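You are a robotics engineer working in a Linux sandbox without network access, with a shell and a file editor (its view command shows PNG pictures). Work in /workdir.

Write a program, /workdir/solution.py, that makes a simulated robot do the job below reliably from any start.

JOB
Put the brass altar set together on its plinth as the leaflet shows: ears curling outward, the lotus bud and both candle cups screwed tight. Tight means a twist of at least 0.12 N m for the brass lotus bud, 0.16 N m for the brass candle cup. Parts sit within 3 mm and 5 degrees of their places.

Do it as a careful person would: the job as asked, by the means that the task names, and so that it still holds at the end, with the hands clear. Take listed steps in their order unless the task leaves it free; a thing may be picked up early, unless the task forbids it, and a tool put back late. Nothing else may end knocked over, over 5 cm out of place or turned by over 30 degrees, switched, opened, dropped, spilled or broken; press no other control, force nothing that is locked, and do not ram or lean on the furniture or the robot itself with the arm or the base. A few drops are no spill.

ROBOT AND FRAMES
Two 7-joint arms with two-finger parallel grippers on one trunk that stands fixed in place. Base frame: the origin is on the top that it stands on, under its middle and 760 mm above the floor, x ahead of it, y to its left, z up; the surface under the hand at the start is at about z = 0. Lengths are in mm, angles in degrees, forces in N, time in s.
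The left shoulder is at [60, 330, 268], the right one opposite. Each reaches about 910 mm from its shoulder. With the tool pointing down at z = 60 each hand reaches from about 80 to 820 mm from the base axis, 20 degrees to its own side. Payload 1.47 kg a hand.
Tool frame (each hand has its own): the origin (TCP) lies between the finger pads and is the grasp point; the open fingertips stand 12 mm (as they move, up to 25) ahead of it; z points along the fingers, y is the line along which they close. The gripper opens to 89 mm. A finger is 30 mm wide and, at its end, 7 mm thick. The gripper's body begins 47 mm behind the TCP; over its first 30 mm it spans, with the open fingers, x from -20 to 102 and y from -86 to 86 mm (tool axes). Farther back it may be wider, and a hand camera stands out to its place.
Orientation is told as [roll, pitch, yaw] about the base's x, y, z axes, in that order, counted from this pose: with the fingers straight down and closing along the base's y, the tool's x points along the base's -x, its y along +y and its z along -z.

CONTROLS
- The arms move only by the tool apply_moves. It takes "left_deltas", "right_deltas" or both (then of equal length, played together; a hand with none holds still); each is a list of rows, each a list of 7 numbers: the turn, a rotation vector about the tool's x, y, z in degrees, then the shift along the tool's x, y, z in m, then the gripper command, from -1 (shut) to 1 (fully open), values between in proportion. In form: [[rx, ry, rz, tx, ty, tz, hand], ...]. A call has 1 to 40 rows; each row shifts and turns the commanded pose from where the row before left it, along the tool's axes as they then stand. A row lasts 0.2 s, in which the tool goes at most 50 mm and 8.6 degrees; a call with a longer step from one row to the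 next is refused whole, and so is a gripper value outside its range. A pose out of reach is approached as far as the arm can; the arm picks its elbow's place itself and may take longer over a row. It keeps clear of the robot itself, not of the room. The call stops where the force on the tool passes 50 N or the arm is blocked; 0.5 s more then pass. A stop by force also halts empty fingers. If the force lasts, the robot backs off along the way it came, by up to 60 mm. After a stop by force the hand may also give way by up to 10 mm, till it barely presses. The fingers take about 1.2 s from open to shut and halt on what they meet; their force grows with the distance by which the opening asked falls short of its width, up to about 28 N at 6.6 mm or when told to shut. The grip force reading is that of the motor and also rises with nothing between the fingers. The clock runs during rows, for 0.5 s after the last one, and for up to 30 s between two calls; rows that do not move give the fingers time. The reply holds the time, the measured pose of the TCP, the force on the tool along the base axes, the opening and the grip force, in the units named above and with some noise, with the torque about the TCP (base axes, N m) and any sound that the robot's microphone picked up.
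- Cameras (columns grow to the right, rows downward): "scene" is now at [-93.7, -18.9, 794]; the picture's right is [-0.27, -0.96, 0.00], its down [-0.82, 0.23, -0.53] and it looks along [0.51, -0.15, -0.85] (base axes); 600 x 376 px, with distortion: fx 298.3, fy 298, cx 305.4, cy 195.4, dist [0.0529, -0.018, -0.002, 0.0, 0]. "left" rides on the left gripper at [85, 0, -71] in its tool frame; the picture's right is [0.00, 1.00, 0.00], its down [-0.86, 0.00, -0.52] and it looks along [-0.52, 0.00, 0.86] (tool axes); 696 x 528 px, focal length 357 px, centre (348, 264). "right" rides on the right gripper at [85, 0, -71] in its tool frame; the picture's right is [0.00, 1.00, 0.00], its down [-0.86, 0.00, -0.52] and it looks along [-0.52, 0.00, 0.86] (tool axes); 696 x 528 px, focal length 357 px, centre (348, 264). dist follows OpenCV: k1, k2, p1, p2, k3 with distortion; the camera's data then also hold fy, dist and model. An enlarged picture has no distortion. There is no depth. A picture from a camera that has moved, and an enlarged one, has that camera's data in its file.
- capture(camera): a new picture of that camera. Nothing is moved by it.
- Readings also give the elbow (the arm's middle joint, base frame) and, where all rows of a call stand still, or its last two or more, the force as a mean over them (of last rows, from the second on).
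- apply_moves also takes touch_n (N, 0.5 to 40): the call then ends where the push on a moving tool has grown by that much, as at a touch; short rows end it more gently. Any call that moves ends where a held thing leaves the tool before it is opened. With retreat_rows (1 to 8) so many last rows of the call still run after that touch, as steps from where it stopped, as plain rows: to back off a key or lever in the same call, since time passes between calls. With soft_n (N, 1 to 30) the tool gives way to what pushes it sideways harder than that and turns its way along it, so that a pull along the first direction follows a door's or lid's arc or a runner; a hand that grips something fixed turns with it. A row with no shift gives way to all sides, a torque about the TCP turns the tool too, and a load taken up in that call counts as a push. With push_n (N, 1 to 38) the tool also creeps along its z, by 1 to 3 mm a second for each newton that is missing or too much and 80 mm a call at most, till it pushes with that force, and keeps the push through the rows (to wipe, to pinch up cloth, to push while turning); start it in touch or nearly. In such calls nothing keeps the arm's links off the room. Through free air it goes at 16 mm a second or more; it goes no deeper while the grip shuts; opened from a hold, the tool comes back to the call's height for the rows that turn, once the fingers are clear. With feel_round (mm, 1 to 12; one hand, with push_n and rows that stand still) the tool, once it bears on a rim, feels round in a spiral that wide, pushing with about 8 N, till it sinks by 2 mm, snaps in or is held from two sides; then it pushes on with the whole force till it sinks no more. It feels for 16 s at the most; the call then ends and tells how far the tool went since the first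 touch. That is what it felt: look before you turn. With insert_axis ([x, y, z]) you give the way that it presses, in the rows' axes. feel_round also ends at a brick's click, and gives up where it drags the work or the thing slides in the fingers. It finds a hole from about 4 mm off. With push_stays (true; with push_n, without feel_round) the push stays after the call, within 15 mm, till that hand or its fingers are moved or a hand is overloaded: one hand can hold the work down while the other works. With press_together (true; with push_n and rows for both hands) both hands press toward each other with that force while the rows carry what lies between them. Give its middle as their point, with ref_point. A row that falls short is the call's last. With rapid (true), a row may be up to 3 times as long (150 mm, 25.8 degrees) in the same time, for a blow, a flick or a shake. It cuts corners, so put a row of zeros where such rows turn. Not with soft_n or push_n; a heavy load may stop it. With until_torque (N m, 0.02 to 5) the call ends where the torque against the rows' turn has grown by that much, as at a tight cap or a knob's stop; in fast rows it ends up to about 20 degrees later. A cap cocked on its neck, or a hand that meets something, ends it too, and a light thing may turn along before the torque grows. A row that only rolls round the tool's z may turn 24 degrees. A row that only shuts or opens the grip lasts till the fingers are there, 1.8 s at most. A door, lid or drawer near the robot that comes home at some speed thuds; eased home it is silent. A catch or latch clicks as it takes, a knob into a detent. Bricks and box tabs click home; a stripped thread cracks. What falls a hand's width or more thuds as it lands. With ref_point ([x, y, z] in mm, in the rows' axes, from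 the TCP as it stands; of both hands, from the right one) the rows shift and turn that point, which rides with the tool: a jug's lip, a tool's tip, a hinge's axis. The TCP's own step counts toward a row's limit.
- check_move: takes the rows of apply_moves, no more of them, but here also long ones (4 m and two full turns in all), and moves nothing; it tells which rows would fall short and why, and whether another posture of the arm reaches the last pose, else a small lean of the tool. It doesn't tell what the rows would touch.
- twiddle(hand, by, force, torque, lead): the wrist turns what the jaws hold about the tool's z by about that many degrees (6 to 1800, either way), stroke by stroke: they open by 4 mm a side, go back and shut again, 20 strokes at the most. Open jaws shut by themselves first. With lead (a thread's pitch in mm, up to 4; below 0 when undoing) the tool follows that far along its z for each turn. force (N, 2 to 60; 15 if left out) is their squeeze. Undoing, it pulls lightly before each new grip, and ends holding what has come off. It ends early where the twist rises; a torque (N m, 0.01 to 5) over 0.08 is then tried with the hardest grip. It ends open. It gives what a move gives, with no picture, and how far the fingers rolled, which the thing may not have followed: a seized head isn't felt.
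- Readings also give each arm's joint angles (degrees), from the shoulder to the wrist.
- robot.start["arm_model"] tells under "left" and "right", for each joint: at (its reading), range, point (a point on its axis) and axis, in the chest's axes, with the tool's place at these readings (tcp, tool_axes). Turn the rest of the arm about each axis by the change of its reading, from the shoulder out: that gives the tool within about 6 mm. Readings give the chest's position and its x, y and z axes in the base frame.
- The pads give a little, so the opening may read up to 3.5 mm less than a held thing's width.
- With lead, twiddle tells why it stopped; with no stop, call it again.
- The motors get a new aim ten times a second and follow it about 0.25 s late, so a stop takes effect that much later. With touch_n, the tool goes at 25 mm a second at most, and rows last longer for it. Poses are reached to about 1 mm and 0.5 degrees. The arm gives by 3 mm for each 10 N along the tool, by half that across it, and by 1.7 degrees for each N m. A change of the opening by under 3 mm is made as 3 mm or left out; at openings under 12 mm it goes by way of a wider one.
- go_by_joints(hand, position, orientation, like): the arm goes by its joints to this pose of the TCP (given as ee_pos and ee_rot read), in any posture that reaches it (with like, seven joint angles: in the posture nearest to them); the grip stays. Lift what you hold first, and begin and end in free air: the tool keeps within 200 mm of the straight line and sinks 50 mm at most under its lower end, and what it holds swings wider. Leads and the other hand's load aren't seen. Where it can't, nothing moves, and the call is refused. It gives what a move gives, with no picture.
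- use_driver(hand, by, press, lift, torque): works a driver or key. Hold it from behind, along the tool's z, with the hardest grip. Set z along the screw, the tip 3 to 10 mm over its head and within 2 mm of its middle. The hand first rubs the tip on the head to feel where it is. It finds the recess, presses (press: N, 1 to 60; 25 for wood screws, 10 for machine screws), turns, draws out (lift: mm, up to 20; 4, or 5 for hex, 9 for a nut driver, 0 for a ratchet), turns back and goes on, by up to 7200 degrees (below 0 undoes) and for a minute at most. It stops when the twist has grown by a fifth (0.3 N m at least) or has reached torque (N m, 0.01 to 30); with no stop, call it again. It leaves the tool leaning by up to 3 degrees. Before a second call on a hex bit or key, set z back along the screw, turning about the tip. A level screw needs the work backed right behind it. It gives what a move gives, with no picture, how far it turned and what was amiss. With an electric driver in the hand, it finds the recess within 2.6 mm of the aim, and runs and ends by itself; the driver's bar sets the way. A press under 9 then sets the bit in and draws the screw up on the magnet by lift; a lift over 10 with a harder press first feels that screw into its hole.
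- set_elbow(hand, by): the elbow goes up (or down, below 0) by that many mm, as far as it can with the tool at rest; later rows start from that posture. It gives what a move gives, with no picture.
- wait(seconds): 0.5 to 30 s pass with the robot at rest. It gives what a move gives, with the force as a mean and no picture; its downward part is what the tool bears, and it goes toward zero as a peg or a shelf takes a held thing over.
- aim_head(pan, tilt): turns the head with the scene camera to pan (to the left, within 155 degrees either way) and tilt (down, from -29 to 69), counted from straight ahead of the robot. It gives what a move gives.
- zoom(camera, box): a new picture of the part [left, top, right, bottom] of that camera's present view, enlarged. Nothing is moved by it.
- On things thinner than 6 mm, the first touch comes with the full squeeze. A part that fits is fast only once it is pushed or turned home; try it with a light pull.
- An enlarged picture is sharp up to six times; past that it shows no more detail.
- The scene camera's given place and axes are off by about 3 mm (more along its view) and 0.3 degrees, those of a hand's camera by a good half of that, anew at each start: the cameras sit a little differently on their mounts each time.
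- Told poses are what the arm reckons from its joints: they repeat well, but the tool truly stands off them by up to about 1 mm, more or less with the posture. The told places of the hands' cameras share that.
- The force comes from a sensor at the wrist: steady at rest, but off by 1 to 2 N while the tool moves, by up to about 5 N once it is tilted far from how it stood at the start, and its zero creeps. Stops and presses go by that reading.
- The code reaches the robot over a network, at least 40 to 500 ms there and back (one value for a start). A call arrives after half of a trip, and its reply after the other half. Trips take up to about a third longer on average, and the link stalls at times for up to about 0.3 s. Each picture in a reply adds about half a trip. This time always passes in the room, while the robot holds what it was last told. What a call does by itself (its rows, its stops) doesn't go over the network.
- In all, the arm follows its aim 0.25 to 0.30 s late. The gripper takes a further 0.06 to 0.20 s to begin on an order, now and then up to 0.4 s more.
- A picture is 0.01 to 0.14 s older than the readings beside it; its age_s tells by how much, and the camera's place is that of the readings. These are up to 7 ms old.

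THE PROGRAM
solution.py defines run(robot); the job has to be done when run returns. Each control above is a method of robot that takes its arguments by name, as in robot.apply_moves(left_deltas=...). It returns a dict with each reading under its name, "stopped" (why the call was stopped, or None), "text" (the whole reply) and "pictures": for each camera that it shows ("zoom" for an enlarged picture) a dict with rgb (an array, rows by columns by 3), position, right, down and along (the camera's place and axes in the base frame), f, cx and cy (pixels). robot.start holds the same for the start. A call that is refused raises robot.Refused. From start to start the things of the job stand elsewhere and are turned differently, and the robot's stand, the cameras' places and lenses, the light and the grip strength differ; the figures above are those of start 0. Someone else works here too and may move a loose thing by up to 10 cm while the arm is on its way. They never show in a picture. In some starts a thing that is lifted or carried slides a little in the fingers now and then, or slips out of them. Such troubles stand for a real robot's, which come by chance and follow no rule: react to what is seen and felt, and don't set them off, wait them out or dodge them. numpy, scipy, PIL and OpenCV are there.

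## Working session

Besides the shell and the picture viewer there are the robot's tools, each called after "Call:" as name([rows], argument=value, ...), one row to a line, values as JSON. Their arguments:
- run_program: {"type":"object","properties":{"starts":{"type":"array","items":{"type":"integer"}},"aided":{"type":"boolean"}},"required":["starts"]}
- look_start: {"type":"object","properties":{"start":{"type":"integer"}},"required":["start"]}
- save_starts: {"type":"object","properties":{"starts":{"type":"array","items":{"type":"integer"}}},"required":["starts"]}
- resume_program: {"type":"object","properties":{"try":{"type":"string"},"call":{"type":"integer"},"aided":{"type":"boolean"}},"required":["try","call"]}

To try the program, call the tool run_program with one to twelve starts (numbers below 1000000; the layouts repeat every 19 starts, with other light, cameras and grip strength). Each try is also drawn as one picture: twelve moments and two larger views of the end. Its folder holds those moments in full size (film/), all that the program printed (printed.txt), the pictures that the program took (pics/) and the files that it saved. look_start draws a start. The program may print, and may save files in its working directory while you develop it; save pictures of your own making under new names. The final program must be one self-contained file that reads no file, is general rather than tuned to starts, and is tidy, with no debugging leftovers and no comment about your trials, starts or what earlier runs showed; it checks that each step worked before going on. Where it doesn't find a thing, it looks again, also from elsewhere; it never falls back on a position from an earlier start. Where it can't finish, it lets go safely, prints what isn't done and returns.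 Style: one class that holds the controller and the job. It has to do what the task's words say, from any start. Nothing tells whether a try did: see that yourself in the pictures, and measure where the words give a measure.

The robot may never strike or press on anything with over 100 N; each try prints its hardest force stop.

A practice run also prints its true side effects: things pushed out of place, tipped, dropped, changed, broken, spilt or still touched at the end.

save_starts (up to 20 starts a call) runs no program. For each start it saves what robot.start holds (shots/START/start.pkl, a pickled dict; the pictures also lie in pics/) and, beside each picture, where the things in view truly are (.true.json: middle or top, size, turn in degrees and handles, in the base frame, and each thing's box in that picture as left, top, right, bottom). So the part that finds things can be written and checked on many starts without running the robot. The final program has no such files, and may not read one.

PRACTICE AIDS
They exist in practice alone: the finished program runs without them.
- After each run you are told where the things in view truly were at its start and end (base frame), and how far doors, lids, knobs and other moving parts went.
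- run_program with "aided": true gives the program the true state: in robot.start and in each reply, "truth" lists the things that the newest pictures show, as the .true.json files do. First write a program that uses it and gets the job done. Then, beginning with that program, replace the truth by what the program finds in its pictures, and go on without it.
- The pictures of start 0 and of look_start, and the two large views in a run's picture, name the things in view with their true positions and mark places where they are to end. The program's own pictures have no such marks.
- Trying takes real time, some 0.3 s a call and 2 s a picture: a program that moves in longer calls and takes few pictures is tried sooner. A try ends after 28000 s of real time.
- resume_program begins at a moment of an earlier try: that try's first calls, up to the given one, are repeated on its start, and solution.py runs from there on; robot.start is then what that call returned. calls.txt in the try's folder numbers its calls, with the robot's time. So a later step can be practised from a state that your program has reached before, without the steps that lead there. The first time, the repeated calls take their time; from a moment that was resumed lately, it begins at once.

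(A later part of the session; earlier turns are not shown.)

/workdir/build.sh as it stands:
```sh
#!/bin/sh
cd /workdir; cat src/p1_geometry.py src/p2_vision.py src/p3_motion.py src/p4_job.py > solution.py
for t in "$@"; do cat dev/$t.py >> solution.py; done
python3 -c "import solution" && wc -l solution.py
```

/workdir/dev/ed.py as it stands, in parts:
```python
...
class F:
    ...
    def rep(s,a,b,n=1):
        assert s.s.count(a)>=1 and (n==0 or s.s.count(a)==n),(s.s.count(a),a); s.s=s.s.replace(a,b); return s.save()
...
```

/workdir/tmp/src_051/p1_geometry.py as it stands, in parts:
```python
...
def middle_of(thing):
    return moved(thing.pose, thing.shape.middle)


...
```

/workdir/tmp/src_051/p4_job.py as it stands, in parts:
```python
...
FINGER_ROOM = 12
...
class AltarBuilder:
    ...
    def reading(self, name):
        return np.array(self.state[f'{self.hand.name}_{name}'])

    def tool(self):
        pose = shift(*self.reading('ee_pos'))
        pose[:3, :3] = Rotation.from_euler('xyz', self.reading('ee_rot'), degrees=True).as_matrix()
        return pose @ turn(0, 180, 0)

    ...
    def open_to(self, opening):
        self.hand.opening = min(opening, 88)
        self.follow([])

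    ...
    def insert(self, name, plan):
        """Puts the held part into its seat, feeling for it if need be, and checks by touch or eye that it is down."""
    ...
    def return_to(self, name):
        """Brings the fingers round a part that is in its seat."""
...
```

```bash
cd /workdir && grep -n "set_elbow\|elbow" src/*.py | cut -c1-200; sed -n 134,302p src/p4_job.py
```

```text
src/p1_geometry.py:182:    elbow_y, elbow_z = np.interp(opening, (0, 25, 89), (54, 65, 87)), np.interp(opening, (0, 25, 89), (-39, -43, -66))
src/p1_geometry.py:184:        (half + 16, tip - 42), (half + 12, tip - 53), (elbow_y, elbow_z + 2), (elbow_y - 8, elbow_z - 14))]
src/p3_motion.py:12:    low[3] = 28  # the elbow is straight about here
src/p3_motion.py:13:    low[6], high[6] = -185, 185  # the arm makes up the last degrees of roll with its elbow
src/p3_motion.py:39:    """Joint angles with the elbow up for tool poses, and whether each pose is met."""
src/p3_motion.py:67:    elbow, wrist, along = points[:, 3], points[:, 5], poses[:, :3, 2]
src/p3_motion.py:70:    middles = np.hstack([np.linspace(end, (end + elbow) / 2, 4, axis=1)
src/p4_job.py:203:        """Goes to a high pose by the joints, which also brings the elbow up."""
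src/p4_job.py:295:        """Swings the working arm aside and stretches it, feeling its way, so that its elbow is out of the way too."""
    def call(self, control, **arguments):
        reply = getattr(self.robot, control)(**arguments)
        self.state.update(reply)
        return reply

    def reading(self, name):
        return np.array(self.state[f'{self.hand.name}_{name}'])

    def tool(self):
        pose = shift(*self.reading('ee_pos'))
        pose[:3, :3] = Rotation.from_euler('xyz', self.reading('ee_rot'), degrees=True).as_matrix()
        return pose @ turn(0, 180, 0)

    def rows(self, poses, pace, sweep):
        """The rows that lead through poses, at most pace mm and sweep degrees each."""
        rows = []
        for last, pose in zip([self.tool(), *poses], poses):
            change = inv(last) @ pose
            count = int(max(norm(change[:3, 3]) / pace, norm(turn_of(change)) / sweep)) + 1
            spin, step = turn_of(change) / count, change[:3, 3] / count / 1000
            rows += [[*spin, *step @ turn(*i * spin)[:3, :3]] for i in range(count)]
        return rows

    def deltas(self, rows):
        grip = self.hand.opening / 44.5 - 1
        return {f'{self.hand.name}_deltas': [[*map(float, row), grip] for row in rows]}

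    def follow(self, poses, pace=45, sweep=8, **guard):
        """Moves the working hand through poses; tells whether a guard stopped it."""
        rows = self.rows(poses, pace, sweep) + [[0] * 6]
        for first in range(0, len(rows), 40):
            stopped = self.call('apply_moves', **self.deltas(rows[first:first + 40]), **guard)['stopped']
            if self.held and ('left the tool' in str(stopped) or self.reading('opening') < self.held.width - 3.5):
                self.note_slip()
            if stopped and not guard:
                raise RuntimeError(stopped)
            if stopped:
                return True
        return False

    def note_slip(self):
        """Finds whether a part that slipped is gone or only cocked in the fingers, and ends the step."""
        self.call('apply_moves', **self.deltas([[0] * 6] * 6))
        kind, self.held.width, self.trying = self.held.thing.kind, round(float(self.reading('opening'))), None
        if self.held.width < 3:
            self.held = None
        self.fallen.add(kind)
        raise RuntimeError(f'the {kind} slipped {"in" if self.held else "out of"} the fingers')

    def creep(self, goal, force=4):
        """Moves slowly to a pose; tells whether the hand touched something on the way."""
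        return self.follow([goal], pace=5, sweep=3, touch_n=force)

    def settle(self, goal):
        """Creeps to a pose and corrects the place of the held part or the fingertips; tells whether it touched."""
        point = self.held.local[:3, 3] if self.held else (0, 0, 20)
        touched = self.creep(goal)
        for _ in range(4):
            miss = moved(goal, point) - moved(self.tool(), point)
            if touched or norm(miss * (1, 1, 0.3 if self.held else 1.5)) < (0.35 if self.held else 0.9):
                break
            touched = self.creep(shift(*miss * 0.55) @ self.tool())
        return touched

    def open_to(self, opening):
        self.hand.opening = min(opening, 88)
        self.follow([])

    def jump(self, goal):
        """Goes to a high pose by the joints, which also brings the elbow up."""
        orientation = Rotation.from_matrix((goal @ turn(0, 180, 0))[:3, :3]).as_euler('xyz', degrees=True)
        (posture,), _ = solve(self.hand.arm, [goal])
        stopped = self.call('go_by_joints', hand=self.hand.name, position=goal[:3, 3].tolist(),
                            orientation=orientation.tolist(), like=posture.tolist())['stopped']
        if stopped:
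            raise RuntimeError(stopped)

    def around_shoulder(self, azimuth, radius, z):
        return moved(shift(*self.hand.arm.points[0, :2], z) @ turn(0, 0, azimuth), (radius, 0, 0))

    def hub(self, pose):
        """A high pose in easy reach and clear of the head's post, near a pose and facing as it does."""
        out, side = (pose[:3, 3] - self.hand.arm.points[0])[:2], self.hand.side
        roll = np.clip((heading(pose[:3, 1]) - 90 - heading(out)) % 360, 25, 335)
        azimuth = side * max(side * heading(out), -72)
        return tool_pose(self.around_shoulder(azimuth, np.clip(norm(out), 280, 520), CRUISE), azimuth + roll)

    def outer_points(self):
        """The skin of the working hand and of what it holds, in the tool frame, with room for that to sag."""
        skin = hand_shape(round(float(self.reading('opening')))).skin
        if not self.held:
            return skin
        load, up = moved(self.held.local, self.held.thing.shape.points[::3]), self.tool()[2, :3]
        arms, sag = load - (0, 0, 15), 12
        if tilt_of(self.tool() @ self.held.local) > 30:  # a lying part may swing down between the pads
            sag += norm(arms, axis=1).max() + (arms @ up).min()
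        return np.vstack([skin, load, load - sag * up])

    def standing(self):
        return [thing for thing in self.things if not (self.held and thing is self.held.thing)]

    def beside(self, thing):
        return [other for other in self.standing() if other is not thing]

    def loose(self):
        return [thing for thing in self.standing() if not any(thing is other for other in self.built.values())]

    def maps(self, without=None):
        return relief(self.heights, self.beside(without))

    def headroom(self, poses):
        """How far each pose has to rise to clear everything, and any loose thing that was moved under it.

        A tall thing is passed closely rather than overflown, as a part should not fall from high up.
        """
        arm = self.hand.arm
        points = np.hstack([swept(poses, self.outer_points()), forearm(arm, solve(arm, poses)[0])])
        tallest = max([30] + [moved(thing.pose, thing.shape.points)[:, 2].max() for thing in self.loose()])
        _, close, _, wide = np.maximum(intrusion(self.maps(), points), tallest - points[..., 2].min(1))
        return np.where(wide > close + (170 if self.held else np.inf), close, wide) + 10

    def cruise(self, goal):
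        """Rises, swings over everything as the joints would, and comes down to a pose as far as is clear."""
        goal = raised(goal, max(self.headroom([goal])[0], 0))
        pace = 25 if self.held else 45
        for _ in range(3):
            path = swing(self.hand.arm, self.reading('joint angles'), self.tool(), goal)
            heights = path[:, 2, 3]
            needed = np.minimum(ndimage.maximum_filter1d(heights + self.headroom(path), 3), CRUISE + 90)
            if self.held:  # a part is carried no higher than it has to be
                heights[:] = np.maximum(np.minimum(heights, heights[0]), np.maximum.accumulate(needed))
            else:
                heights[:] = np.maximum(heights, needed.max())
            if heights[0] > self.tool()[2, 3] + 3:
                self.follow(path[:1], pace)
            if heights[0] < self.tool()[2, 3] + 12:
                self.follow([*path[1:], goal], pace)
            if norm((self.tool() - goal)[:3, 3]) < 12 and norm(turn_of(inv(goal) @ self.tool())) < 5:
                return
            open_space = self.around_shoulder(0, 420, self.tool()[2, 3] + 60)
            self.creep(shift(*50 * unit(open_space - self.tool()[:3, 3])) @ self.tool())
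        raise RuntimeError('the arm fell short of a pose')

    def travel(self, goal):
        """Goes over a pose; an empty hand first takes up a good posture, unless the way is short and easy."""
        far, joints = norm((goal - self.tool())[:2, 3]) > 130, self.reading('joint angles')
        if not self.held and (far or abs(joints[2]) > 40 or joints[5] < 10):
            self.cruise(self.hub(self.tool()))
            with suppress(self.robot.Refused):
                self.jump(self.hub(goal))
        self.cruise(goal)

    def approach(self, goal):
        """Goes over a pose and creeps straight down to it; tells whether the hand touched something."""
        self.cruise(goal)
        over = raised(goal, (self.tool() - goal)[2, 3])
        if norm((over - self.tool())[:3, 3]) > 2:
            self.follow([over])
        return self.creep(goal, 4 if self.held else 5)

    def park(self):
        """Swings the working arm aside and stretches it, feeling its way, so that its elbow is out of the way too."""
        if self.tool()[2, 3] < CRUISE - 10:
            self.cruise(self.hub(self.tool()))
        azimuth = 60 * self.hand.side
        near, far = (tool_pose(self.around_shoulder(azimuth, radius, 420), azimuth + 180) for radius in (430, 560))
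        self.jump(near)
        if self.creep(far, 6):
            self.follow([near])
```

```bash
cd /workdir && sed -n 1,140p src/p3_motion.py; sed -n 560,598p src/p4_job.py; sed -n 668,746p src/p4_job.py; sed -n 937,962p src/p4_job.py
```

```text
# ---------------------------------------------------------------- reach and clearance

MARGINS = (2, 7, 14, 26)


def arm_of(model, chest):
    home = shift(*np.add(model['tcp'], chest))
    home[:3, :3] = Rotation.from_matrix(np.transpose(model['tool_axes'])).as_matrix()
    low, high = np.transpose(model['range'])
    low[3] = 28  # the elbow is straight about here
    low[6], high[6] = -185, 185  # the arm makes up the last degrees of roll with its elbow
    axes = unit(np.array(model['axis']))
    return Record(at=np.array(model['at']), low=low, high=high, home=home, points=np.add(model['point'], chest),
                  axes=axes, roll_sign=np.sign(axes[6] @ home[:3, 2]))


def forward(arm, joints):
    """For rows of joint angles: the tool's poses, and the place and axis of each joint."""
    poses, points, axes = np.tile(np.eye(4), (len(joints), 1, 1)), [], []
    for point, axis, angles in zip(arm.points, arm.axes, (joints - arm.at).T):
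        points.append(poses[:, :3, :3] @ point + poses[:, :3, 3])
        axes.append(poses[:, :3, :3] @ axis)
        step = np.tile(np.eye(4), (len(joints), 1, 1))
        step[:, :3, :3] = Rotation.from_rotvec(angles[:, None] * axis, degrees=True).as_matrix()
        step[:, :3, 3] = point - step[:, :3, :3] @ point
        poses = poses @ step
    return poses @ arm.home, np.stack(points, 1), np.stack(axes, 1)


def arm_chain(arm, joints):
    """The arm from the table to its wrist, as a chain of balls."""
    points = forward(arm, np.array([joints]))[1][0]
    return np.c_[[points[0] * (1, 1, 0.2), *points[1:6]], (50, 92, 65, 65, 50, 50)]


def solve(arm, poses):
    """Joint angles with the elbow up for tool poses, and whether each pose is met."""
    poses = np.asarray(poses)
    joints = np.tile([0.0, 0, 0, 100, 0, 80, 0], (len(poses), 1))
    joints[:, 0] = heading(poses[:, :3, 3] - arm.points[0]) * arm.axes[0, 2]
    roll = inv(forward(arm, joints)[0]) @ poses
    joints[:, 6] = heading(roll[:, :2, 0] + roll[:, 1::-1, 1] * (1, -1)) * arm.roll_sign
    for _ in range(16):
        reached, points, axes = forward(arm, joints)
        miss = np.c_[(poses - reached)[:, :3, 3] / 300, np.radians(turn_of(poses @ inv(reached)))]
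        slopes = np.dstack([np.cross(axes, reached[:, None, :3, 3] - points) / 300, axes])
        damped = slopes.transpose(0, 2, 1) @ slopes + 1e-4 * np.eye(6)
        step = np.degrees(slopes @ np.linalg.solve(damped, miss[..., None]))[..., 0]
        joints += step / np.maximum(1, abs(step).max(1, keepdims=True) / 20)
    joints[:, 6] = (joints[:, 6] + 180) % 360 - 180
    return joints, norm(miss, axis=1) < 0.002


def strain(arm, poses, joints):
    """A cost that grows toward the joints' limits and a straight or upturned wrist; infinite out of reach."""
    room = np.minimum(joints - arm.low, arm.high - joints)
    wrist = np.clip(np.maximum(30 - joints[:, 5], abs(joints[:, 4]) - 100), 0, 30) * norm(poses[:, :2, 2], axis=1) / 2
    cost = (np.maximum(30 - room, 0) ** 2).sum(1) / 60 + np.maximum(50 - room[:, 6], 0) / 10 + wrist
    return np.where((room.min(1) > 4) & (abs(joints[:, 4] + joints[:, 6]) < 185), cost, np.inf)


def forearm(arm, joints):
    """The underside of the wrist and forearm for rows of joint angles; a wrist that may flip over counts both ways."""
    poses, points, _ = forward(arm, joints)
    elbow, wrist, along = points[:, 3], points[:, 5], poses[:, :3, 2]
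    offset = np.cross(np.cross(along, wrist - poses[:, :3, 3]), along)
    may_flip = (abs(joints[:, 4:5]) > 90) | (joints[:, 5:6] < 20)
    middles = np.hstack([np.linspace(end, (end + elbow) / 2, 4, axis=1)
                         for end in (wrist, wrist - 2 * offset * may_flip)])
    ball = np.vstack([ring(radius, z)[::2] for radius, z in ((72, 0), (62, -36), (44, -57), (18, -70))])
    return (middles[:, :, None] + ball).reshape(len(joints), -1, 3).astype(np.float32)


def relief(heights, things):
    """Maps of how high things stand, widened by each of the margins."""
    known = np.zeros(CELLS, np.float32)
    for piece in sorted(pieces_of(things), key=lambda piece: piece[:, 2].max()):
        fill(known, cell_of(piece), piece[:, 2].max())
    known = np.maximum(known, heights)
    return np.array([cv2.dilate(known + np.float32(margin / 2) * (known > 0), disc(int(margin / CELL) - 1))
                     for margin in MARGINS])


def swept(poses, points):
    """Points that ride with the tool, at each of its poses."""
    poses = np.asarray(poses, np.float32)
    return points.astype(np.float32) @ poses[:, :3, :3].transpose(0, 2, 1) + poses[:, None, :3, 3]


def intrusion(maps, points):
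    """For each map and each row of points, how deep the deepest lies under the map."""
    return (under(maps, points) - points[..., 2]).max(-1)


def crowding(maps, posts, points):
    """A cost that grows as rows of points come near things or the robot's own posts."""
    depths = intrusion(maps, points)
    cost = (30, 10, 4, 1.5) @ (depths > 0) + 5 * np.maximum(depths[0], 0)
    for at, radius, low, high in posts:
        level_with = (points[..., 2] > low) & (points[..., 2] < high)
        gap = np.where(level_with, norm(points[..., :2] - at, axis=-1), np.inf).min(-1) - radius
        cost += np.where(gap < 8, np.inf, np.maximum(50 - gap, 0) / 3)
    return np.where(points[..., 2].min(-1) < 0.5, np.inf, cost)


def swing(arm, joints, start, goal):
    """Poses on an arc round the shoulder from start to goal, along which the wrist never rolls past its ends."""
    roll, ends = 180 - (joints[4] + joints[6]) * arm.axes[0, 2], []
    for pose, slack in (start, 180), (goal, 15):
        out = pose[:3, 3] - arm.points[0]
        lean = unit(np.cross((0, 0, -1), pose[:3, 2])) * (180 - tilt_of(pose))
        rolls = (heading((turn(*-lean) @ pose)[:3, 1]) - 90 - heading(out)) % 360 + np.array([-360, 0, 360])
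        roll = min(rolls[abs(rolls - 180) < 180 + slack], key=lambda other: abs(other - roll))
        ends.append([heading(out), norm(out[:2]), out[2], roll, *lean @ turn(0, 0, heading(out))[:3, :3]])
    count = int(max(abs(np.subtract(*ends)) / (3, 25, 25, 7, 7, 7, 7))) + 2
    return np.array([shift(*arm.points[0]) @ turn(0, 0, azimuth) @ shift(radius, 0, z)
                     @ turn(*lean) @ tool_pose((0, 0, 0), yaw)
                     for azimuth, radius, z, yaw, *lean in np.linspace(*ends, count)])
    # ------------------------------------------------------------ planning

    def effort(self, hand, poses, points, maps):
        """The cost of tool poses: strain, crowding, and nearness to poses that failed before."""
        poses = np.asarray(poses)
        joints, met = solve(hand.arm, poses)
        costs = np.where(met, strain(hand.arm, poses, joints), np.inf)
        fine = np.isfinite(costs)
        if fine.any():
            costs[fine] += (crowding(maps, hand.posts, swept(poses[fine], points))
                            + crowding(maps, [], forearm(hand.arm, joints[fine])))
        for failed in self.failures:
            costs += 8 * (norm((poses - failed)[:, :3] * (1, 1, 1, 0.015), axis=(1, 2)) < 0.7)
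        return costs

    def plan(self, thing, options, goals):
        """The cheapest hand, grip and goal for a thing; goals gives an option's poses for it and their costs."""
        maps = self.maps(thing)
        best = Record(cost=DEAREST)
        for hand, width in product(self.by_rank(), sorted({option.width for option in options})):
            skin = np.vstack([hand_shape(width + room).skin for room in (0, FINGER_ROOM)])
            alike = [option for option in options if option.width == width]
            taking = self.effort(hand, [thing.pose @ option.grip for option in alike], skin, maps)
            taking += 40 * (hand is not self.builder)
            costs = np.where(taking < 110, taking, np.inf) + [option.cost for option in alike]
            for i in np.argsort(costs)[:24]:
                if costs[i] < best.cost:
                    poses, extra = goals(alike[i])
                    totals = costs[i] + extra + self.effort(hand, poses @ alike[i].grip, skin, maps)
                    if totals.min() < best.cost:
                        best = Record(cost=totals.min(), hand=hand, grip=alike[i].grip, width=width,
                                      goal=poses[totals.argmin()], awkward=taking[i] > 36)
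        return best if best.cost < DEAREST else None

    def plan_seating(self, thing, seat, options):
        """Plans to take a part straight to its seat."""
        places = np.array([self.built[seat.host].pose @ seat.pose @ spin for spin in symmetries(thing.kind)])
        return self.plan(thing, options, lambda _: (places, norm(turn_of(inv(thing.pose) @ places), axis=1) / 200))

    # ------------------------------------------------------------ handling

    def reach_for(self, thing, plan, view):
        """Brings the open fingers round a thing, and looks once more that it is between them."""
        self.open_to(plan.width + FINGER_ROOM)
        if self.approach(raised(thing.pose @ plan.grip, 6)):
            return False
        near = self.look(middle_of(thing), thing.shape.radius * 0.8 + 10)
        spread = np.minimum(resting_spread(thing), (2, 2, 0.3, 0.1, 0.1, 2))
        close = fit(thing, [near], self.beside(thing), spread, reaches=(3, 2, 1))
        if close.match < 0.45 and close.count > 15:
            return False
        if not lies_flat(thing):
            thing.pose = fit(thing, [view, near], self.beside(thing), spread, reaches=(2, 1, 1)).pose
            return not self.settle(thing.pose @ plan.grip)
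        thing.pose = close.pose
        if not self.settle(raised(thing.pose @ plan.grip, 3)):  # a flat thing is taken right at the table top
            self.creep(raised(self.tool(), -9), 3)
        self.follow([raised(self.tool(), 0.7)])
        return (self.tool() - thing.pose @ plan.grip)[2, 3] < 2

    def grip(self, thing, width):
        self.open_to(0)
        if abs(self.reading('opening') - width) > 3:
            raise RuntimeError(f'the fingers missed the {thing.kind}')

    def pick(self, thing, plan):
        self.grip(thing, plan.width)
        local = inv(self.tool()) @ thing.pose
        local[1, 3] -= moved(local, plan.grip[:3, 3])[1]
        slot = thing.pose if thing.kind == 'ear' and thing.host else None
        self.held, thing.host = Record(thing=thing, local=local, width=plan.width, weight=0, slot=slot), None
        self.follow([raised(self.tool(), 22)], pace=4)

    def set_down(self, goal):
        """Lowers the held part to a pose in which it rests, and lets go of it."""
        thing, width = self.held.thing, self.held.width
        self.cruise(goal @ inv(self.held.local))
        self.fit_held()
        pose = goal @ inv(self.held.local)
        if not (self.approach(raised(pose, 20)) or self.creep(raised(pose, -20), 3)):
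            raise RuntimeError(f'the {thing.kind} did not meet the table')
        thing.pose, self.held = goal, None
        self.open_to(width + FINGER_ROOM)

    def hover(self, seat, plan, doubtful):
        """Brings the held part just over its seat, measuring both; gives the part's place on its host."""
        thing, host = self.held.thing, self.built[seat.host]
        entry = seat.pose[:3, 3] + (0, 0, seat.depth)
        across = heading(self.built['plinth'].pose[:3, 1])
        facing = [heading((plan.goal @ plan.grip)[:3, 1]) - 90] if seat.host == 'plinth' else [across, across + 180]
        places = np.array([seat.pose @ spin for spin in symmetries(thing.kind)])
        for attempt in range(4):
            view = self.examine(host, entry, facing)
            self.fit_held(0.03 if doubtful or attempt else 0.25)
            poses = host.pose @ places @ inv(self.held.local)
            costs = self.effort(self.hand, poses, hand_shape(plan.width + FINGER_ROOM).skin, self.maps())
            best = np.argmin(costs + norm(turn_of(inv(self.tool()) @ poses), axis=1) / 60)
            self.trying, self.held.weight = poses[best], -self.reading('wrist_force')[2]
            if costs[best] > 120:
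                raise RuntimeError(f'the seat of the {thing.kind} is out of reach')
            touched = self.approach(raised(poses[best], seat.depth + 12))
            near = self.look(moved(host.pose, entry if seat.host == 'plinth' else (entry + host.shape.middle) / 2), 75)
            if not touched and self.measure(host, [near], 0.4, False) and self.measure(host, [view, near]):
                return places[best]
            self.withdraw(12)
        raise RuntimeError(f'the {thing.kind} cannot be brought over its seat')

    def withdraw(self, by):
        """Lifts the held part slowly; a part that takes its host along is set back and let straighten itself."""
        start = self.tool()
        for lift in 3, 6, 6 + by:
            self.follow([raised(start, lift)], pace=2)
            if -self.reading('wrist_force')[2] > self.held.weight + 1.3:
                self.follow([start], pace=1.5)
                kind, width, self.held = self.held.thing.kind, self.held.width, None
                self.open_to(width + FINGER_ROOM)
                raise RuntimeError(f'the {kind} was wedged in its seat')

            thing.pose = found.pose

    def return_to(self, name):
        """Brings the fingers round a part that is in its seat."""
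        thing, seat = self.built[name], SEATS[name]
        self.use(self.builder)
        self.examine(self.built['plinth'], moved(inv(self.built['plinth'].pose), middle_of(thing)) * (1, 1, 0.3))
        plan = self.plan_seating(thing, seat, top_grips(thing.kind))
        if not plan or plan.hand is not self.hand:
            raise RuntimeError(f'the {name} is out of reach')
        self.open_to(plan.width + FINGER_ROOM)
        if self.approach(raised(thing.pose @ plan.grip, 4)):
            raise RuntimeError(f'the {name} is not where it was')

    def step(self, name):
        """Does one step of the leaflet, or what is left of it."""
        if name in self.begun and name not in self.built:
            self.look_at_seat(name)
        self.mount(name)
        if SEATS[name].kind in THREADS:
            if norm(self.tool()[:3, 3] - middle_of(self.built[name])) > 50:
                self.return_to(name)
            self.screw(name)
        self.trying = None

    def inspect(self):
```

```bash
cd /workdir && cat > solution.py <<'EOF'
def run(robot):
    s = robot.start
    print(s['right_ee_pos'], s['right_ee_rot'], s['right_joint angles'], s['right_elbow'], s['stopped'])
EOF
grep -h "apply31" runs/050*/log.txt runs/04[01]*/log.txt | sed 's/.* q //' | awk '{j3=$3; if (j3<0) j3=-j3; b=int(j3/10)*10; c[b]++} END{for (k in c) print k, c[k]}' | sort -n; grep -c "blocked" runs/050*/log.txt runs/04[01]*/log.txt | grep -v ":0"
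```

```text
0 23
10 41
20 57
30 47
40 21
50 16
60 2
130 6
```

Call:
resume_program(try="051_start148", call=546)

```text
start 148: the program ran to its end; ended at 1140 s after 0 calls; force stops 0; side effects: al cup0 is still touched; picture: runs/054_start148/film.png
truly, at the start (base frame, mm): rosewood plinth middle [328.0, -140.0, 16.0], turned -43.0 degrees; brass censer middle [167.0, -166.0, 47.0], turned 139.0 degrees; brass ear middle [116.0, 68.0, 44.0], turned -29.0 degrees; brass ear middle [173.0, 37.0, 44.0], turned -29.0 degrees; brass candlestick middle [344.0, -315.0, 62.0], turned 13.0 degrees; brass drip pan middle [447.0, -370.0, 8.0], turned 122.0 degrees; brass candlestick middle [289.0, -385.0, 62.0], turned 140.0 degrees; brass drip pan middle [550.0, -395.0, 8.0], turned -63.0 degrees; brass lotus bud middle [332.0, -480.0, 13.0], turned 164.0 degrees; brass candle cup middle [233.0, -322.0, 13.0], turned 146.0 degrees; brass candle cup middle [600.0, -485.0, 13.0], turned -79.0 degrees; altar set leaflet middle [469.0, 39.0, 133.0], turned -35.0 degrees; blue plug middle [548.0, -547.0, 7.0], turned -43.0 degrees; yellow plug middle [577.0, -574.0, 7.0], turned -43.0 degrees; green plug middle [606.0, -602.0, 7.0], turned -43.0 degrees; left party speaker middle [760.0, -447.0, 87.0], turned -43.0 degrees
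truly, at the end (base frame, mm): rosewood plinth middle [328.0, -140.0, 16.0], turned -43.0 degrees; brass censer middle [329.0, -140.0, 72.0], turned 136.0 degrees; brass ear middle [281.0, -94.0, 113.0], turned 137.0 degrees; censer lid middle [330.0, -140.0, 134.0], turned -150.0 degrees; brass candlestick middle [415.0, -222.0, 87.0], turned 79.0 degrees; brass drip pan middle [242.0, -57.0, 138.0], turned -177.0 degrees; brass candlestick middle [241.0, -58.0, 87.0], turned 142.0 degrees; brass drip pan middle [416.0, -222.0, 137.0], turned 63.0 degrees; brass lotus bud middle [330.0, -140.0, 165.0], turned -180.0 degrees; brass candle cup middle [241.0, -58.0, 159.0], turned -112.0 degrees; slotted block middle [141.0, 54.0, 11.0], turned -29.0 degrees; altar set leaflet middle [469.0, 39.0, 133.0], turned -35.0 degrees
[242.0, -57.8, 180.9] [0.0, 0.2, -28.3] [164.1, 56.9, -119.4, 144.9, 48.4, 78.0, -136.9] [-150.1, -222.1, 450.0] None
```

Call:
resume_program(try="051_start148", call=529)

```text
start 148: the program ran to its end; ended at 1112 s after 0 calls; force stops 0; side effects: none; picture: runs/055_start148/film.png
truly, at the start (base frame, mm): rosewood plinth middle [328.0, -140.0, 16.0], turned -43.0 degrees; brass censer middle [167.0, -166.0, 47.0], turned 139.0 degrees; brass ear middle [116.0, 68.0, 44.0], turned -29.0 degrees; brass ear middle [173.0, 37.0, 44.0], turned -29.0 degrees; brass candlestick middle [344.0, -315.0, 62.0], turned 13.0 degrees; brass drip pan middle [447.0, -370.0, 8.0], turned 122.0 degrees; brass candlestick middle [289.0, -385.0, 62.0], turned 140.0 degrees; brass drip pan middle [550.0, -395.0, 8.0], turned -63.0 degrees; brass lotus bud middle [332.0, -480.0, 13.0], turned 164.0 degrees; brass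 candle cup middle [233.0, -322.0, 13.0], turned 146.0 degrees; brass candle cup middle [600.0, -485.0, 13.0], turned -79.0 degrees; altar set leaflet middle [469.0, 39.0, 133.0], turned -35.0 degrees; blue plug middle [548.0, -547.0, 7.0], turned -43.0 degrees; yellow plug middle [577.0, -574.0, 7.0], turned -43.0 degrees; green plug middle [606.0, -602.0, 7.0], turned -43.0 degrees; left party speaker middle [760.0, -447.0, 87.0], turned -43.0 degrees
truly, at the end (base frame, mm): rosewood plinth middle [328.0, -140.0, 16.0], turned -43.0 degrees; brass censer middle [329.0, -140.0, 72.0], turned 136.0 degrees; brass ear middle [281.0, -94.0, 113.0], turned 137.0 degrees; brass ear middle [378.0, -187.0, 113.0], turned -44.0 degrees; censer lid middle [330.0, -140.0, 134.0], turned -150.0 degrees; brass candlestick middle [415.0, -222.0, 87.0], turned 79.0 degrees; brass drip pan middle [242.0, -57.0, 138.0], turned -177.0 degrees; brass candlestick middle [242.0, -58.0, 87.0], turned 142.0 degrees; brass drip pan middle [416.0, -222.0, 137.0], turned 63.0 degrees; brass lotus bud middle [330.0, -140.0, 165.0], turned -180.0 degrees; brass candle cup middle [529.0, -330.0, 20.0], turned 171.0 degrees; brass candle cup middle [415.0, -222.0, 155.0], turned 16.0 degrees; blue plug middle [548.0, -547.0, 7.0], turned -43.0 degrees; yellow plug middle [577.0, -574.0, 7.0], turned -43.0 degrees; left party speaker middle [760.0, -447.0, 87.0], turned -43.0 degrees; green plug middle [606.0, -602.0, 7.0], turned -43.0 degrees
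[530.0, -329.2, 52.9] [0.0, 0.2, 150.1] [59.1, 32.3, -60.4, 126.0, 41.4, 44.6, 0.9] [191.2, -199.9, 501.8] None
```

```bash
cd /workdir && grep "apply31" runs/050*/log.txt runs/04[01]*/log.txt | awk '{n=NF; j=$(n-4); if (j<-100||j>100) print $1}' | sort | uniq -c
python3 - <<'EOF'
import sys; sys.path.insert(0,'dev')
from ed import F
f=F(4)
f.rep("""            if norm(self.tool()[:3, 3] - middle_of(self.built[name])) > 50:
                self.return_to(name)
""","""            wound_up = abs(self.reading('joint angles')[2]) > 90  # turning would swing the elbow to the trunk
            if wound_up or norm(self.tool()[:3, 3] - middle_of(self.built[name])) > 50:
                self.return_to(name)
""")
f.rep("""        self.open_to(width + FINGER_ROOM)
        return np.mean(sorted(twists)[-3:])
""","""        self.open_to(width + FINGER_ROOM)
        if 'blocked' in str(stopped):
            raise RuntimeError(stopped)
        return np.mean(sorted(twists)[-3:])
""")
EOF
diff -r src tmp/src_051; sed -n 509,559p src/p4_job.py; sed -n 964,1032p src/p4_job.py; ./build.sh tail
```

```text
      1 runs/041_start146/log.txt:
      6 runs/050_start139/log.txt:
      1 runs/050_start141/log.txt:
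diff -r src/p4_job.py tmp/src_051/p4_job.py
797,798d796
<         if 'blocked' in str(stopped):
<             raise RuntimeError(stopped)
959,960c957
<             wound_up = abs(self.reading('joint angles')[2]) > 90  # turning would swing the elbow to the trunk
<             if wound_up or norm(self.tool()[:3, 3] - middle_of(self.built[name])) > 50:
---
>             if norm(self.tool()[:3, 3] - middle_of(self.built[name])) > 50:
    def lookout(self, at, facing, ahead=0, gap=55, lean=0):
        """The best pose from which the working hand looks down on a point, about toward one of the headings."""
        choices = list(product(range(0, 360, 15), (0, 30), (-60, -30, 0, 30, 60), (0, 110)))
        yaws, leans, offsets, rise = np.transpose(choices)
        points = self.outer_points()
        poses = np.array([tool_pose(at, *choice[:2]) @ shift(-choice[2], 0, -gap - points[:, 2].max())
                          for choice in choices])
        rise = np.maximum(self.headroom(poses), rise)
        poses[:, 2, 3] += rise
        costs = (self.effort(self.hand, poses, points, self.maps())
                 + rise / 20 + abs(offsets - ahead) / 10 + abs(leans - lean) / 4
                 + np.min([abs((yaws - yaw + 180) % 360 - 180) for yaw in facing], 0) / 12)
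        if np.isinf(costs.min()):
            raise RuntimeError('a place cannot be looked at from close by')
        return poses[costs.argmin()]

    def search(self, thing):
        """Looks from high up for a thing that was moved."""
        across = heading(thing.pose[:3, 1] * np.sign(thing.pose[:3, 1] @ (self.hand.arm.points[0] - middle_of(thing))))
        self.cruise(self.hub(tool_pose(middle_of(thing), across)))
        view = self.look()
        view.materials = materials(view, self.hand.tone)
        around = np.zeros(view.blind.shape, np.uint8)
        fill(around, project(view, middle_of(thing) + ring(thing.shape.radius + 130, 0)))
        view.blind |= around == 0
        found = detect([view], self.beside(thing), [thing.kind])
        if not found:
            raise RuntimeError(f'the {thing.kind} is not where it was')
        thing.kind, thing.shape, thing.sure = found[0].kind, found[0].shape, len(look_alikes(thing.kind)) == 1
        self.move_thing(thing, found[0].pose if thing.kind in HOLDS else nearest_symmetric(found[0], thing.pose))

    def examine(self, thing, at=None, facing=None):
        """Measures a thing from close above a point of it, following it if it was moved; gives the view."""
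        at = np.r_[thing.shape.middle[:2], thing.shape.points[:, 2].max()] if at is None else at
        for _ in range(3):
            point = moved(thing.pose, at) if tilt_of(thing.pose) < 10 else middle_of(thing)
            if thing.kind == 'ear' and thing.host:
                facing = heading(thing.pose[:3, 1]), heading(-thing.pose[:3, 1])
            flat = thing.kind == 'plinth'
            self.trying = self.lookout(point, facing or [heading(self.hand.arm.points[0] - point)], 60 * flat)
            self.travel(self.trying)
            view = self.look(point, 85) if flat else self.look(middle_of(thing), thing.shape.radius * 0.8 + 14)
            if self.measure(thing, [view]):
                return view
            self.failures += [self.trying, shift(*middle_of(thing))]
            base = thing
            while base.host:
                base = base.host
            self.search(base)
        raise RuntimeError(f'the {thing.kind} cannot be made out')


    def inspect(self):
        """Looks at the finished set from both sides; gives the parts that are not in their places."""
        plinth, faults = self.built['plinth'], []
        views = self.side_views(moved(plinth.pose, (0, 0, 110)), 145)
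        seen = {'plinth': fit(plinth, views, self.beside(plinth), (3, 3, 1, 0.1, 0.1, 1)).pose}
        for name, seat in SEATS.items():
            thing = self.built[name]
            result = fit(thing, views, self.beside(thing), (3, 3, 3, 0.3, 0.3, 0.01 if thing.kind in ROUND else 1))
            seen[name] = result.pose
            miss = moved(seen[name] - seen[seat.host] @ seat.pose, thing.shape.middle)
            if result.match < 0.35 or abs(miss).max() > 4:  # 3 mm are allowed, and the cameras err by 1
                faults.append(name)
        return faults

    def put_aside(self):
        """Puts an ear back into its slot, or sets a part down on a free spot, the way up that it is held."""
        if self.held.slot is not None:
            self.set_down(self.held.slot)
            return
        thing, maps = self.held.thing, self.maps()
        thing.pose = self.tool() @ self.held.local
        places, costs = self.free_places(thing, maps)
        goals = places @ resting(thing.kind, turn_of(thing.pose), 0, (0, 0, 0))
        self.set_down(goals[np.argmin(costs + self.effort(self.hand, goals @ inv(self.held.local),
                                                          hand_shape(self.held.width + FINGER_ROOM).skin, maps))])

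    def let_go(self):
        """Sets down what the working hand still holds, opens it and lifts it clear."""
        with suppress(*self.troubles):
            if self.held:
                self.put_aside()
        with suppress(*self.troubles):
            if self.held:
                self.creep(raised(self.tool(), -self.tool()[2, 3]))
        self.held = None
        with suppress(*self.troubles):
            if self.hand.opening == 0:
                self.open_to(float(self.reading('opening')) + FINGER_ROOM)
            self.cruise(self.hub(self.tool()))

    def unfinished(self):
        return [name for name, seat in SEATS.items()
                if name not in self.built or seat.kind in THREADS and name not in self.tight]

    def run(self):
        faults = []
        for attempt in range(ATTEMPTS):
            try:
                self.survey(attempt)
                for name in self.unfinished():
                    self.step(name)
                earlier, faults = faults, self.inspect()
                if faults in ([], earlier):
                    break
            except self.troubles as trouble:
                print(f'Trouble: {trouble}.')
                if self.trying is not None:
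                    self.failures.append(self.trying)
                self.let_go()
        with suppress(*self.troubles):
            self.park()
        left = self.unfinished() or faults
        print(f'Not done: {", ".join(left)}.' if left else 'The altar set is put together.')


def run(robot):
    AltarBuilder(robot).run()
1927 solution.py
```

Call:
run_program(starts=[148,139])

```text
start 148: the program ran to its end; ended at 1296 s after 615 calls; force stops 0; side effects: none; picture: runs/056_start148/film.png
truly, at the start (base frame, mm): rosewood plinth middle [328.0, -140.0, 16.0], turned -43.0 degrees; brass censer middle [167.0, -166.0, 47.0], turned 139.0 degrees; brass ear middle [116.0, 68.0, 44.0], turned -29.0 degrees; brass ear middle [173.0, 37.0, 44.0], turned -29.0 degrees; brass candlestick middle [344.0, -315.0, 62.0], turned 13.0 degrees; brass drip pan middle [447.0, -370.0, 8.0], turned 122.0 degrees; brass candlestick middle [289.0, -385.0, 62.0], turned 140.0 degrees; brass drip pan middle [550.0, -395.0, 8.0], turned -63.0 degrees; brass lotus bud middle [332.0, -480.0, 13.0], turned 164.0 degrees; brass candle cup middle [233.0, -322.0, 13.0], turned 146.0 degrees; brass candle cup middle [600.0, -485.0, 13.0], turned -79.0 degrees; altar set leaflet middle [469.0, 39.0, 133.0], turned -35.0 degrees; blue plug middle [548.0, -547.0, 7.0], turned -43.0 degrees; yellow plug middle [577.0, -574.0, 7.0], turned -43.0 degrees; green plug middle [606.0, -602.0, 7.0], turned -43.0 degrees; left party speaker middle [760.0, -447.0, 87.0], turned -43.0 degrees
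truly, at the end (base frame, mm): rosewood plinth middle [329.0, -140.0, 16.0], turned -43.0 degrees; brass censer middle [330.0, -140.0, 72.0], turned 136.0 degrees; brass ear middle [281.0, -93.0, 113.0], turned 136.0 degrees; brass ear middle [379.0, -186.0, 113.0], turned -44.0 degrees; censer lid middle [329.0, -140.0, 134.0], turned -78.0 degrees; brass candlestick middle [416.0, -221.0, 87.0], turned 82.0 degrees; brass drip pan middle [241.0, -56.0, 137.0], turned -96.0 degrees; brass candlestick middle [241.0, -57.0, 87.0], turned -136.0 degrees; brass drip pan middle [416.0, -220.0, 137.0], turned 66.0 degrees; brass lotus bud middle [329.0, -140.0, 165.0], turned -109.0 degrees; brass candle cup middle [241.0, -57.0, 155.0], turned -41.0 degrees; brass candle cup middle [416.0, -221.0, 155.0], turned 19.0 degrees
The altar set is put together.
real 1613 sim 1296.3 looks 90

start 139: the program ran to its end; ended at 1167 s after 593 calls; force stops 0; side effects: none; picture: runs/056_start139/film.png
truly, at the start (base frame, mm): rosewood plinth middle [347.0, -500.0, 16.0], turned 132.0 degrees; brass censer middle [442.0, -409.0, 47.0], turned 132.0 degrees; brass ear middle [568.0, -667.0, 44.0], turned 160.0 degrees; brass ear middle [507.0, -644.0, 44.0], turned 160.0 degrees; censer lid middle [513.0, -347.0, 23.0], turned 131.0 degrees; brass candlestick middle [344.0, -319.0, 62.0], turned 128.0 degrees; brass drip pan middle [279.0, -228.0, 8.0], turned -3.0 degrees; brass candlestick middle [415.0, -145.0, 62.0], turned 133.0 degrees; brass drip pan middle [131.0, -237.0, 8.0], turned 131.0 degrees; brass lotus bud middle [494.0, -192.0, 13.0], turned -8.0 degrees; brass candle cup middle [417.0, -280.0, 13.0], turned -128.0 degrees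; brass candle cup middle [174.0, -133.0, 13.0], turned -114.0 degrees; altar set leaflet middle [162.0, -662.0, 133.0], turned 141.0 degrees
truly, at the end (base frame, mm): rosewood plinth middle [348.0, -500.0, 16.0], turned 131.0 degrees; brass censer middle [348.0, -501.0, 72.0], turned 131.0 degrees; brass ear middle [392.0, -552.0, 113.0], turned -50.0 degrees; brass ear middle [305.0, -450.0, 113.0], turned 131.0 degrees; censer lid middle [348.0, -501.0, 134.0], turned 95.0 degrees; brass candlestick middle [427.0, -590.0, 87.0], turned -166.0 degrees; brass drip pan middle [268.0, -411.0, 137.0], turned -174.0 degrees; brass candlestick middle [269.0, -410.0, 87.0], turned -158.0 degrees; brass drip pan middle [427.0, -589.0, 137.0], turned -42.0 degrees; brass lotus bud middle [348.0, -501.0, 165.0], turned -39.0 degrees; brass candle cup middle [269.0, -410.0, 155.0], turned -41.0 degrees; brass candle cup middle [427.0, -590.0, 155.0], turned 63.0 degrees; altar set leaflet middle [162.0, -662.0, 133.0], turned 141.0 degrees
The altar set is put together.
real 1511 sim 1167.2 looks 89
```

```bash
cd /workdir; python3 dev/sum.py runs/056* | grep -v HELD | cut -c1-200; grep -c blocked runs/056*/log.txt; grep -n "return_to" runs/056*/log.txt; for s in 148 139; do grep "apply31" runs/056_start$s/log.txt | sed 's/.* q //' | tr '\n' '|'; echo; done
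```

```text
== runs/056_start139
 [ #None] >survey 0 real=0
 [second pan #350]  identify pan -> pan [64] m=0.48 n=277 sw=0.00 tilt=0 mid [ 276.94 -229.62 7.55] was [ 278. -228. 7.5]
 [second pan #350] >search pan real=796
 [first cup #414] >return_to first cup real=922
 twists [0.09, 0.23, 0.09, 0.26, 0.13, 0.22] 23
== runs/056_start148
 [ #593] >survey 0 real=0
 [second cup #536] >return_to second cup real=1312
 twists [0.09, 0.21, 0.15, 0.25, 0.18, 0.25] 23
runs/056_start139/log.txt:0
runs/056_start148/log.txt:0
runs/056_start139/log.txt:621:>return_to first cup real=922
runs/056_start148/log.txt:791:>return_to second cup real=1312
-25 -43 55 146 37 67 113|-26 -43 55 146 37 67 143|-22 -40 52 147 34 65 146|-17 -36 48 147 30 62 135|-13 -34 45 147 27 61 137|-10 -32 42 148 25 60 139|-9 -32 41 148 24 60 139|-8 -31 41 148 23 60 140|-18 -18 34 140 12 56 132|-14 -17 30 140 10 56 133|-11 -17 27 140 9 55 134|-10 -17 26 141 9 55 134|-9 -16 25 140 8 55 134|-8 -16 24 140 8 56 135|17 -30 37 148 21 59 133|15 -31 39 148 22 60 132|11 -32 42 147 24 61 130|10 -33 43 147 26 61 128|9 -34 44 147 26 61 128|5 -36 47 147 29 63 140|
-24 -23 -6 148 -3 55 117|-30 -23 -1 148 -1 55 129|-31 -23 1 148 0 55 128|-34 -23 3 148 1 55 128|-38 -23 7 148 3 55 141|-39 -23 8 148 4 56 140|-40 -24 9 148 4 55 140|-41 -24 10 148 5 55 139|0 -5 -34 120 -3 65 -77|-29 0 -6 125 0 55 139|-25 0 -11 125 0 55 139|-22 0 -13 126 0 55 139|-20 0 -15 126 0 55 140|-19 0 -16 125 0 55 140|-18 0 -17 126 0 55 139|-48 -56 25 164 22 71 103|-54 -58 30 163 26 73 129|-54 -58 29 164 26 73 130|-52 -57 28 163 24 72 130|-52 -57 28 163 24 72 131|-51 -56 27 163 24 72 132|
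```

```bash
cd /workdir && grep -n -A4 -B2 "apply31.* 65 -77" runs/056_start139/log.txt | cut -c1-260; grep -h "apply31.*STOP" runs/05[06]*/log.txt runs/04[01]*/log.txt | sed 's/.*STOP//' | cut -c1-120; cp -r src tmp/src_057; ./build.sh; tail -5 solution.py
```

```text
496->examine candlestick real=755
497-   #336 t=652.6 apply3 r p 346.2 -128.8 77.4 r -0.3 0.2 164.8 F 0.5 0.5 -0.7 Tz 0.01 w 58.0 g 28 q 35 -7 0 153 0 34 50
498:   #337 t=659.4 apply31 r p 427.4 -588.9 241.0 r 0.1 -0.1 -135.0 F 0.4 0.6 -0.9 Tz 0.0 w 58.0 g 28 q 0 -5 -34 120 -3 65 -77
499-    look 61 #338
500-      fit measure candlestick [61] m=0.90 n=124 sw=0.00 d= [-0.45 -0.6   0.  ] [-0.17  0.3   0.  ] at [ 426.05 -590.53   24.42]
501-    look 62 #339
502-    held pan 62 d [-0.3   0.24 -0.04] 0.1 None
 10 (right hand): the force on the tool passed its limit at 50 N (the readings are from after the stop)
 6 (right hand): the held thing left the tool
1819 solution.py
        print(f'Not done: {", ".join(left)}.' if left else 'The altar set is put together.')


def run(robot):
    AltarBuilder(robot).run()
```

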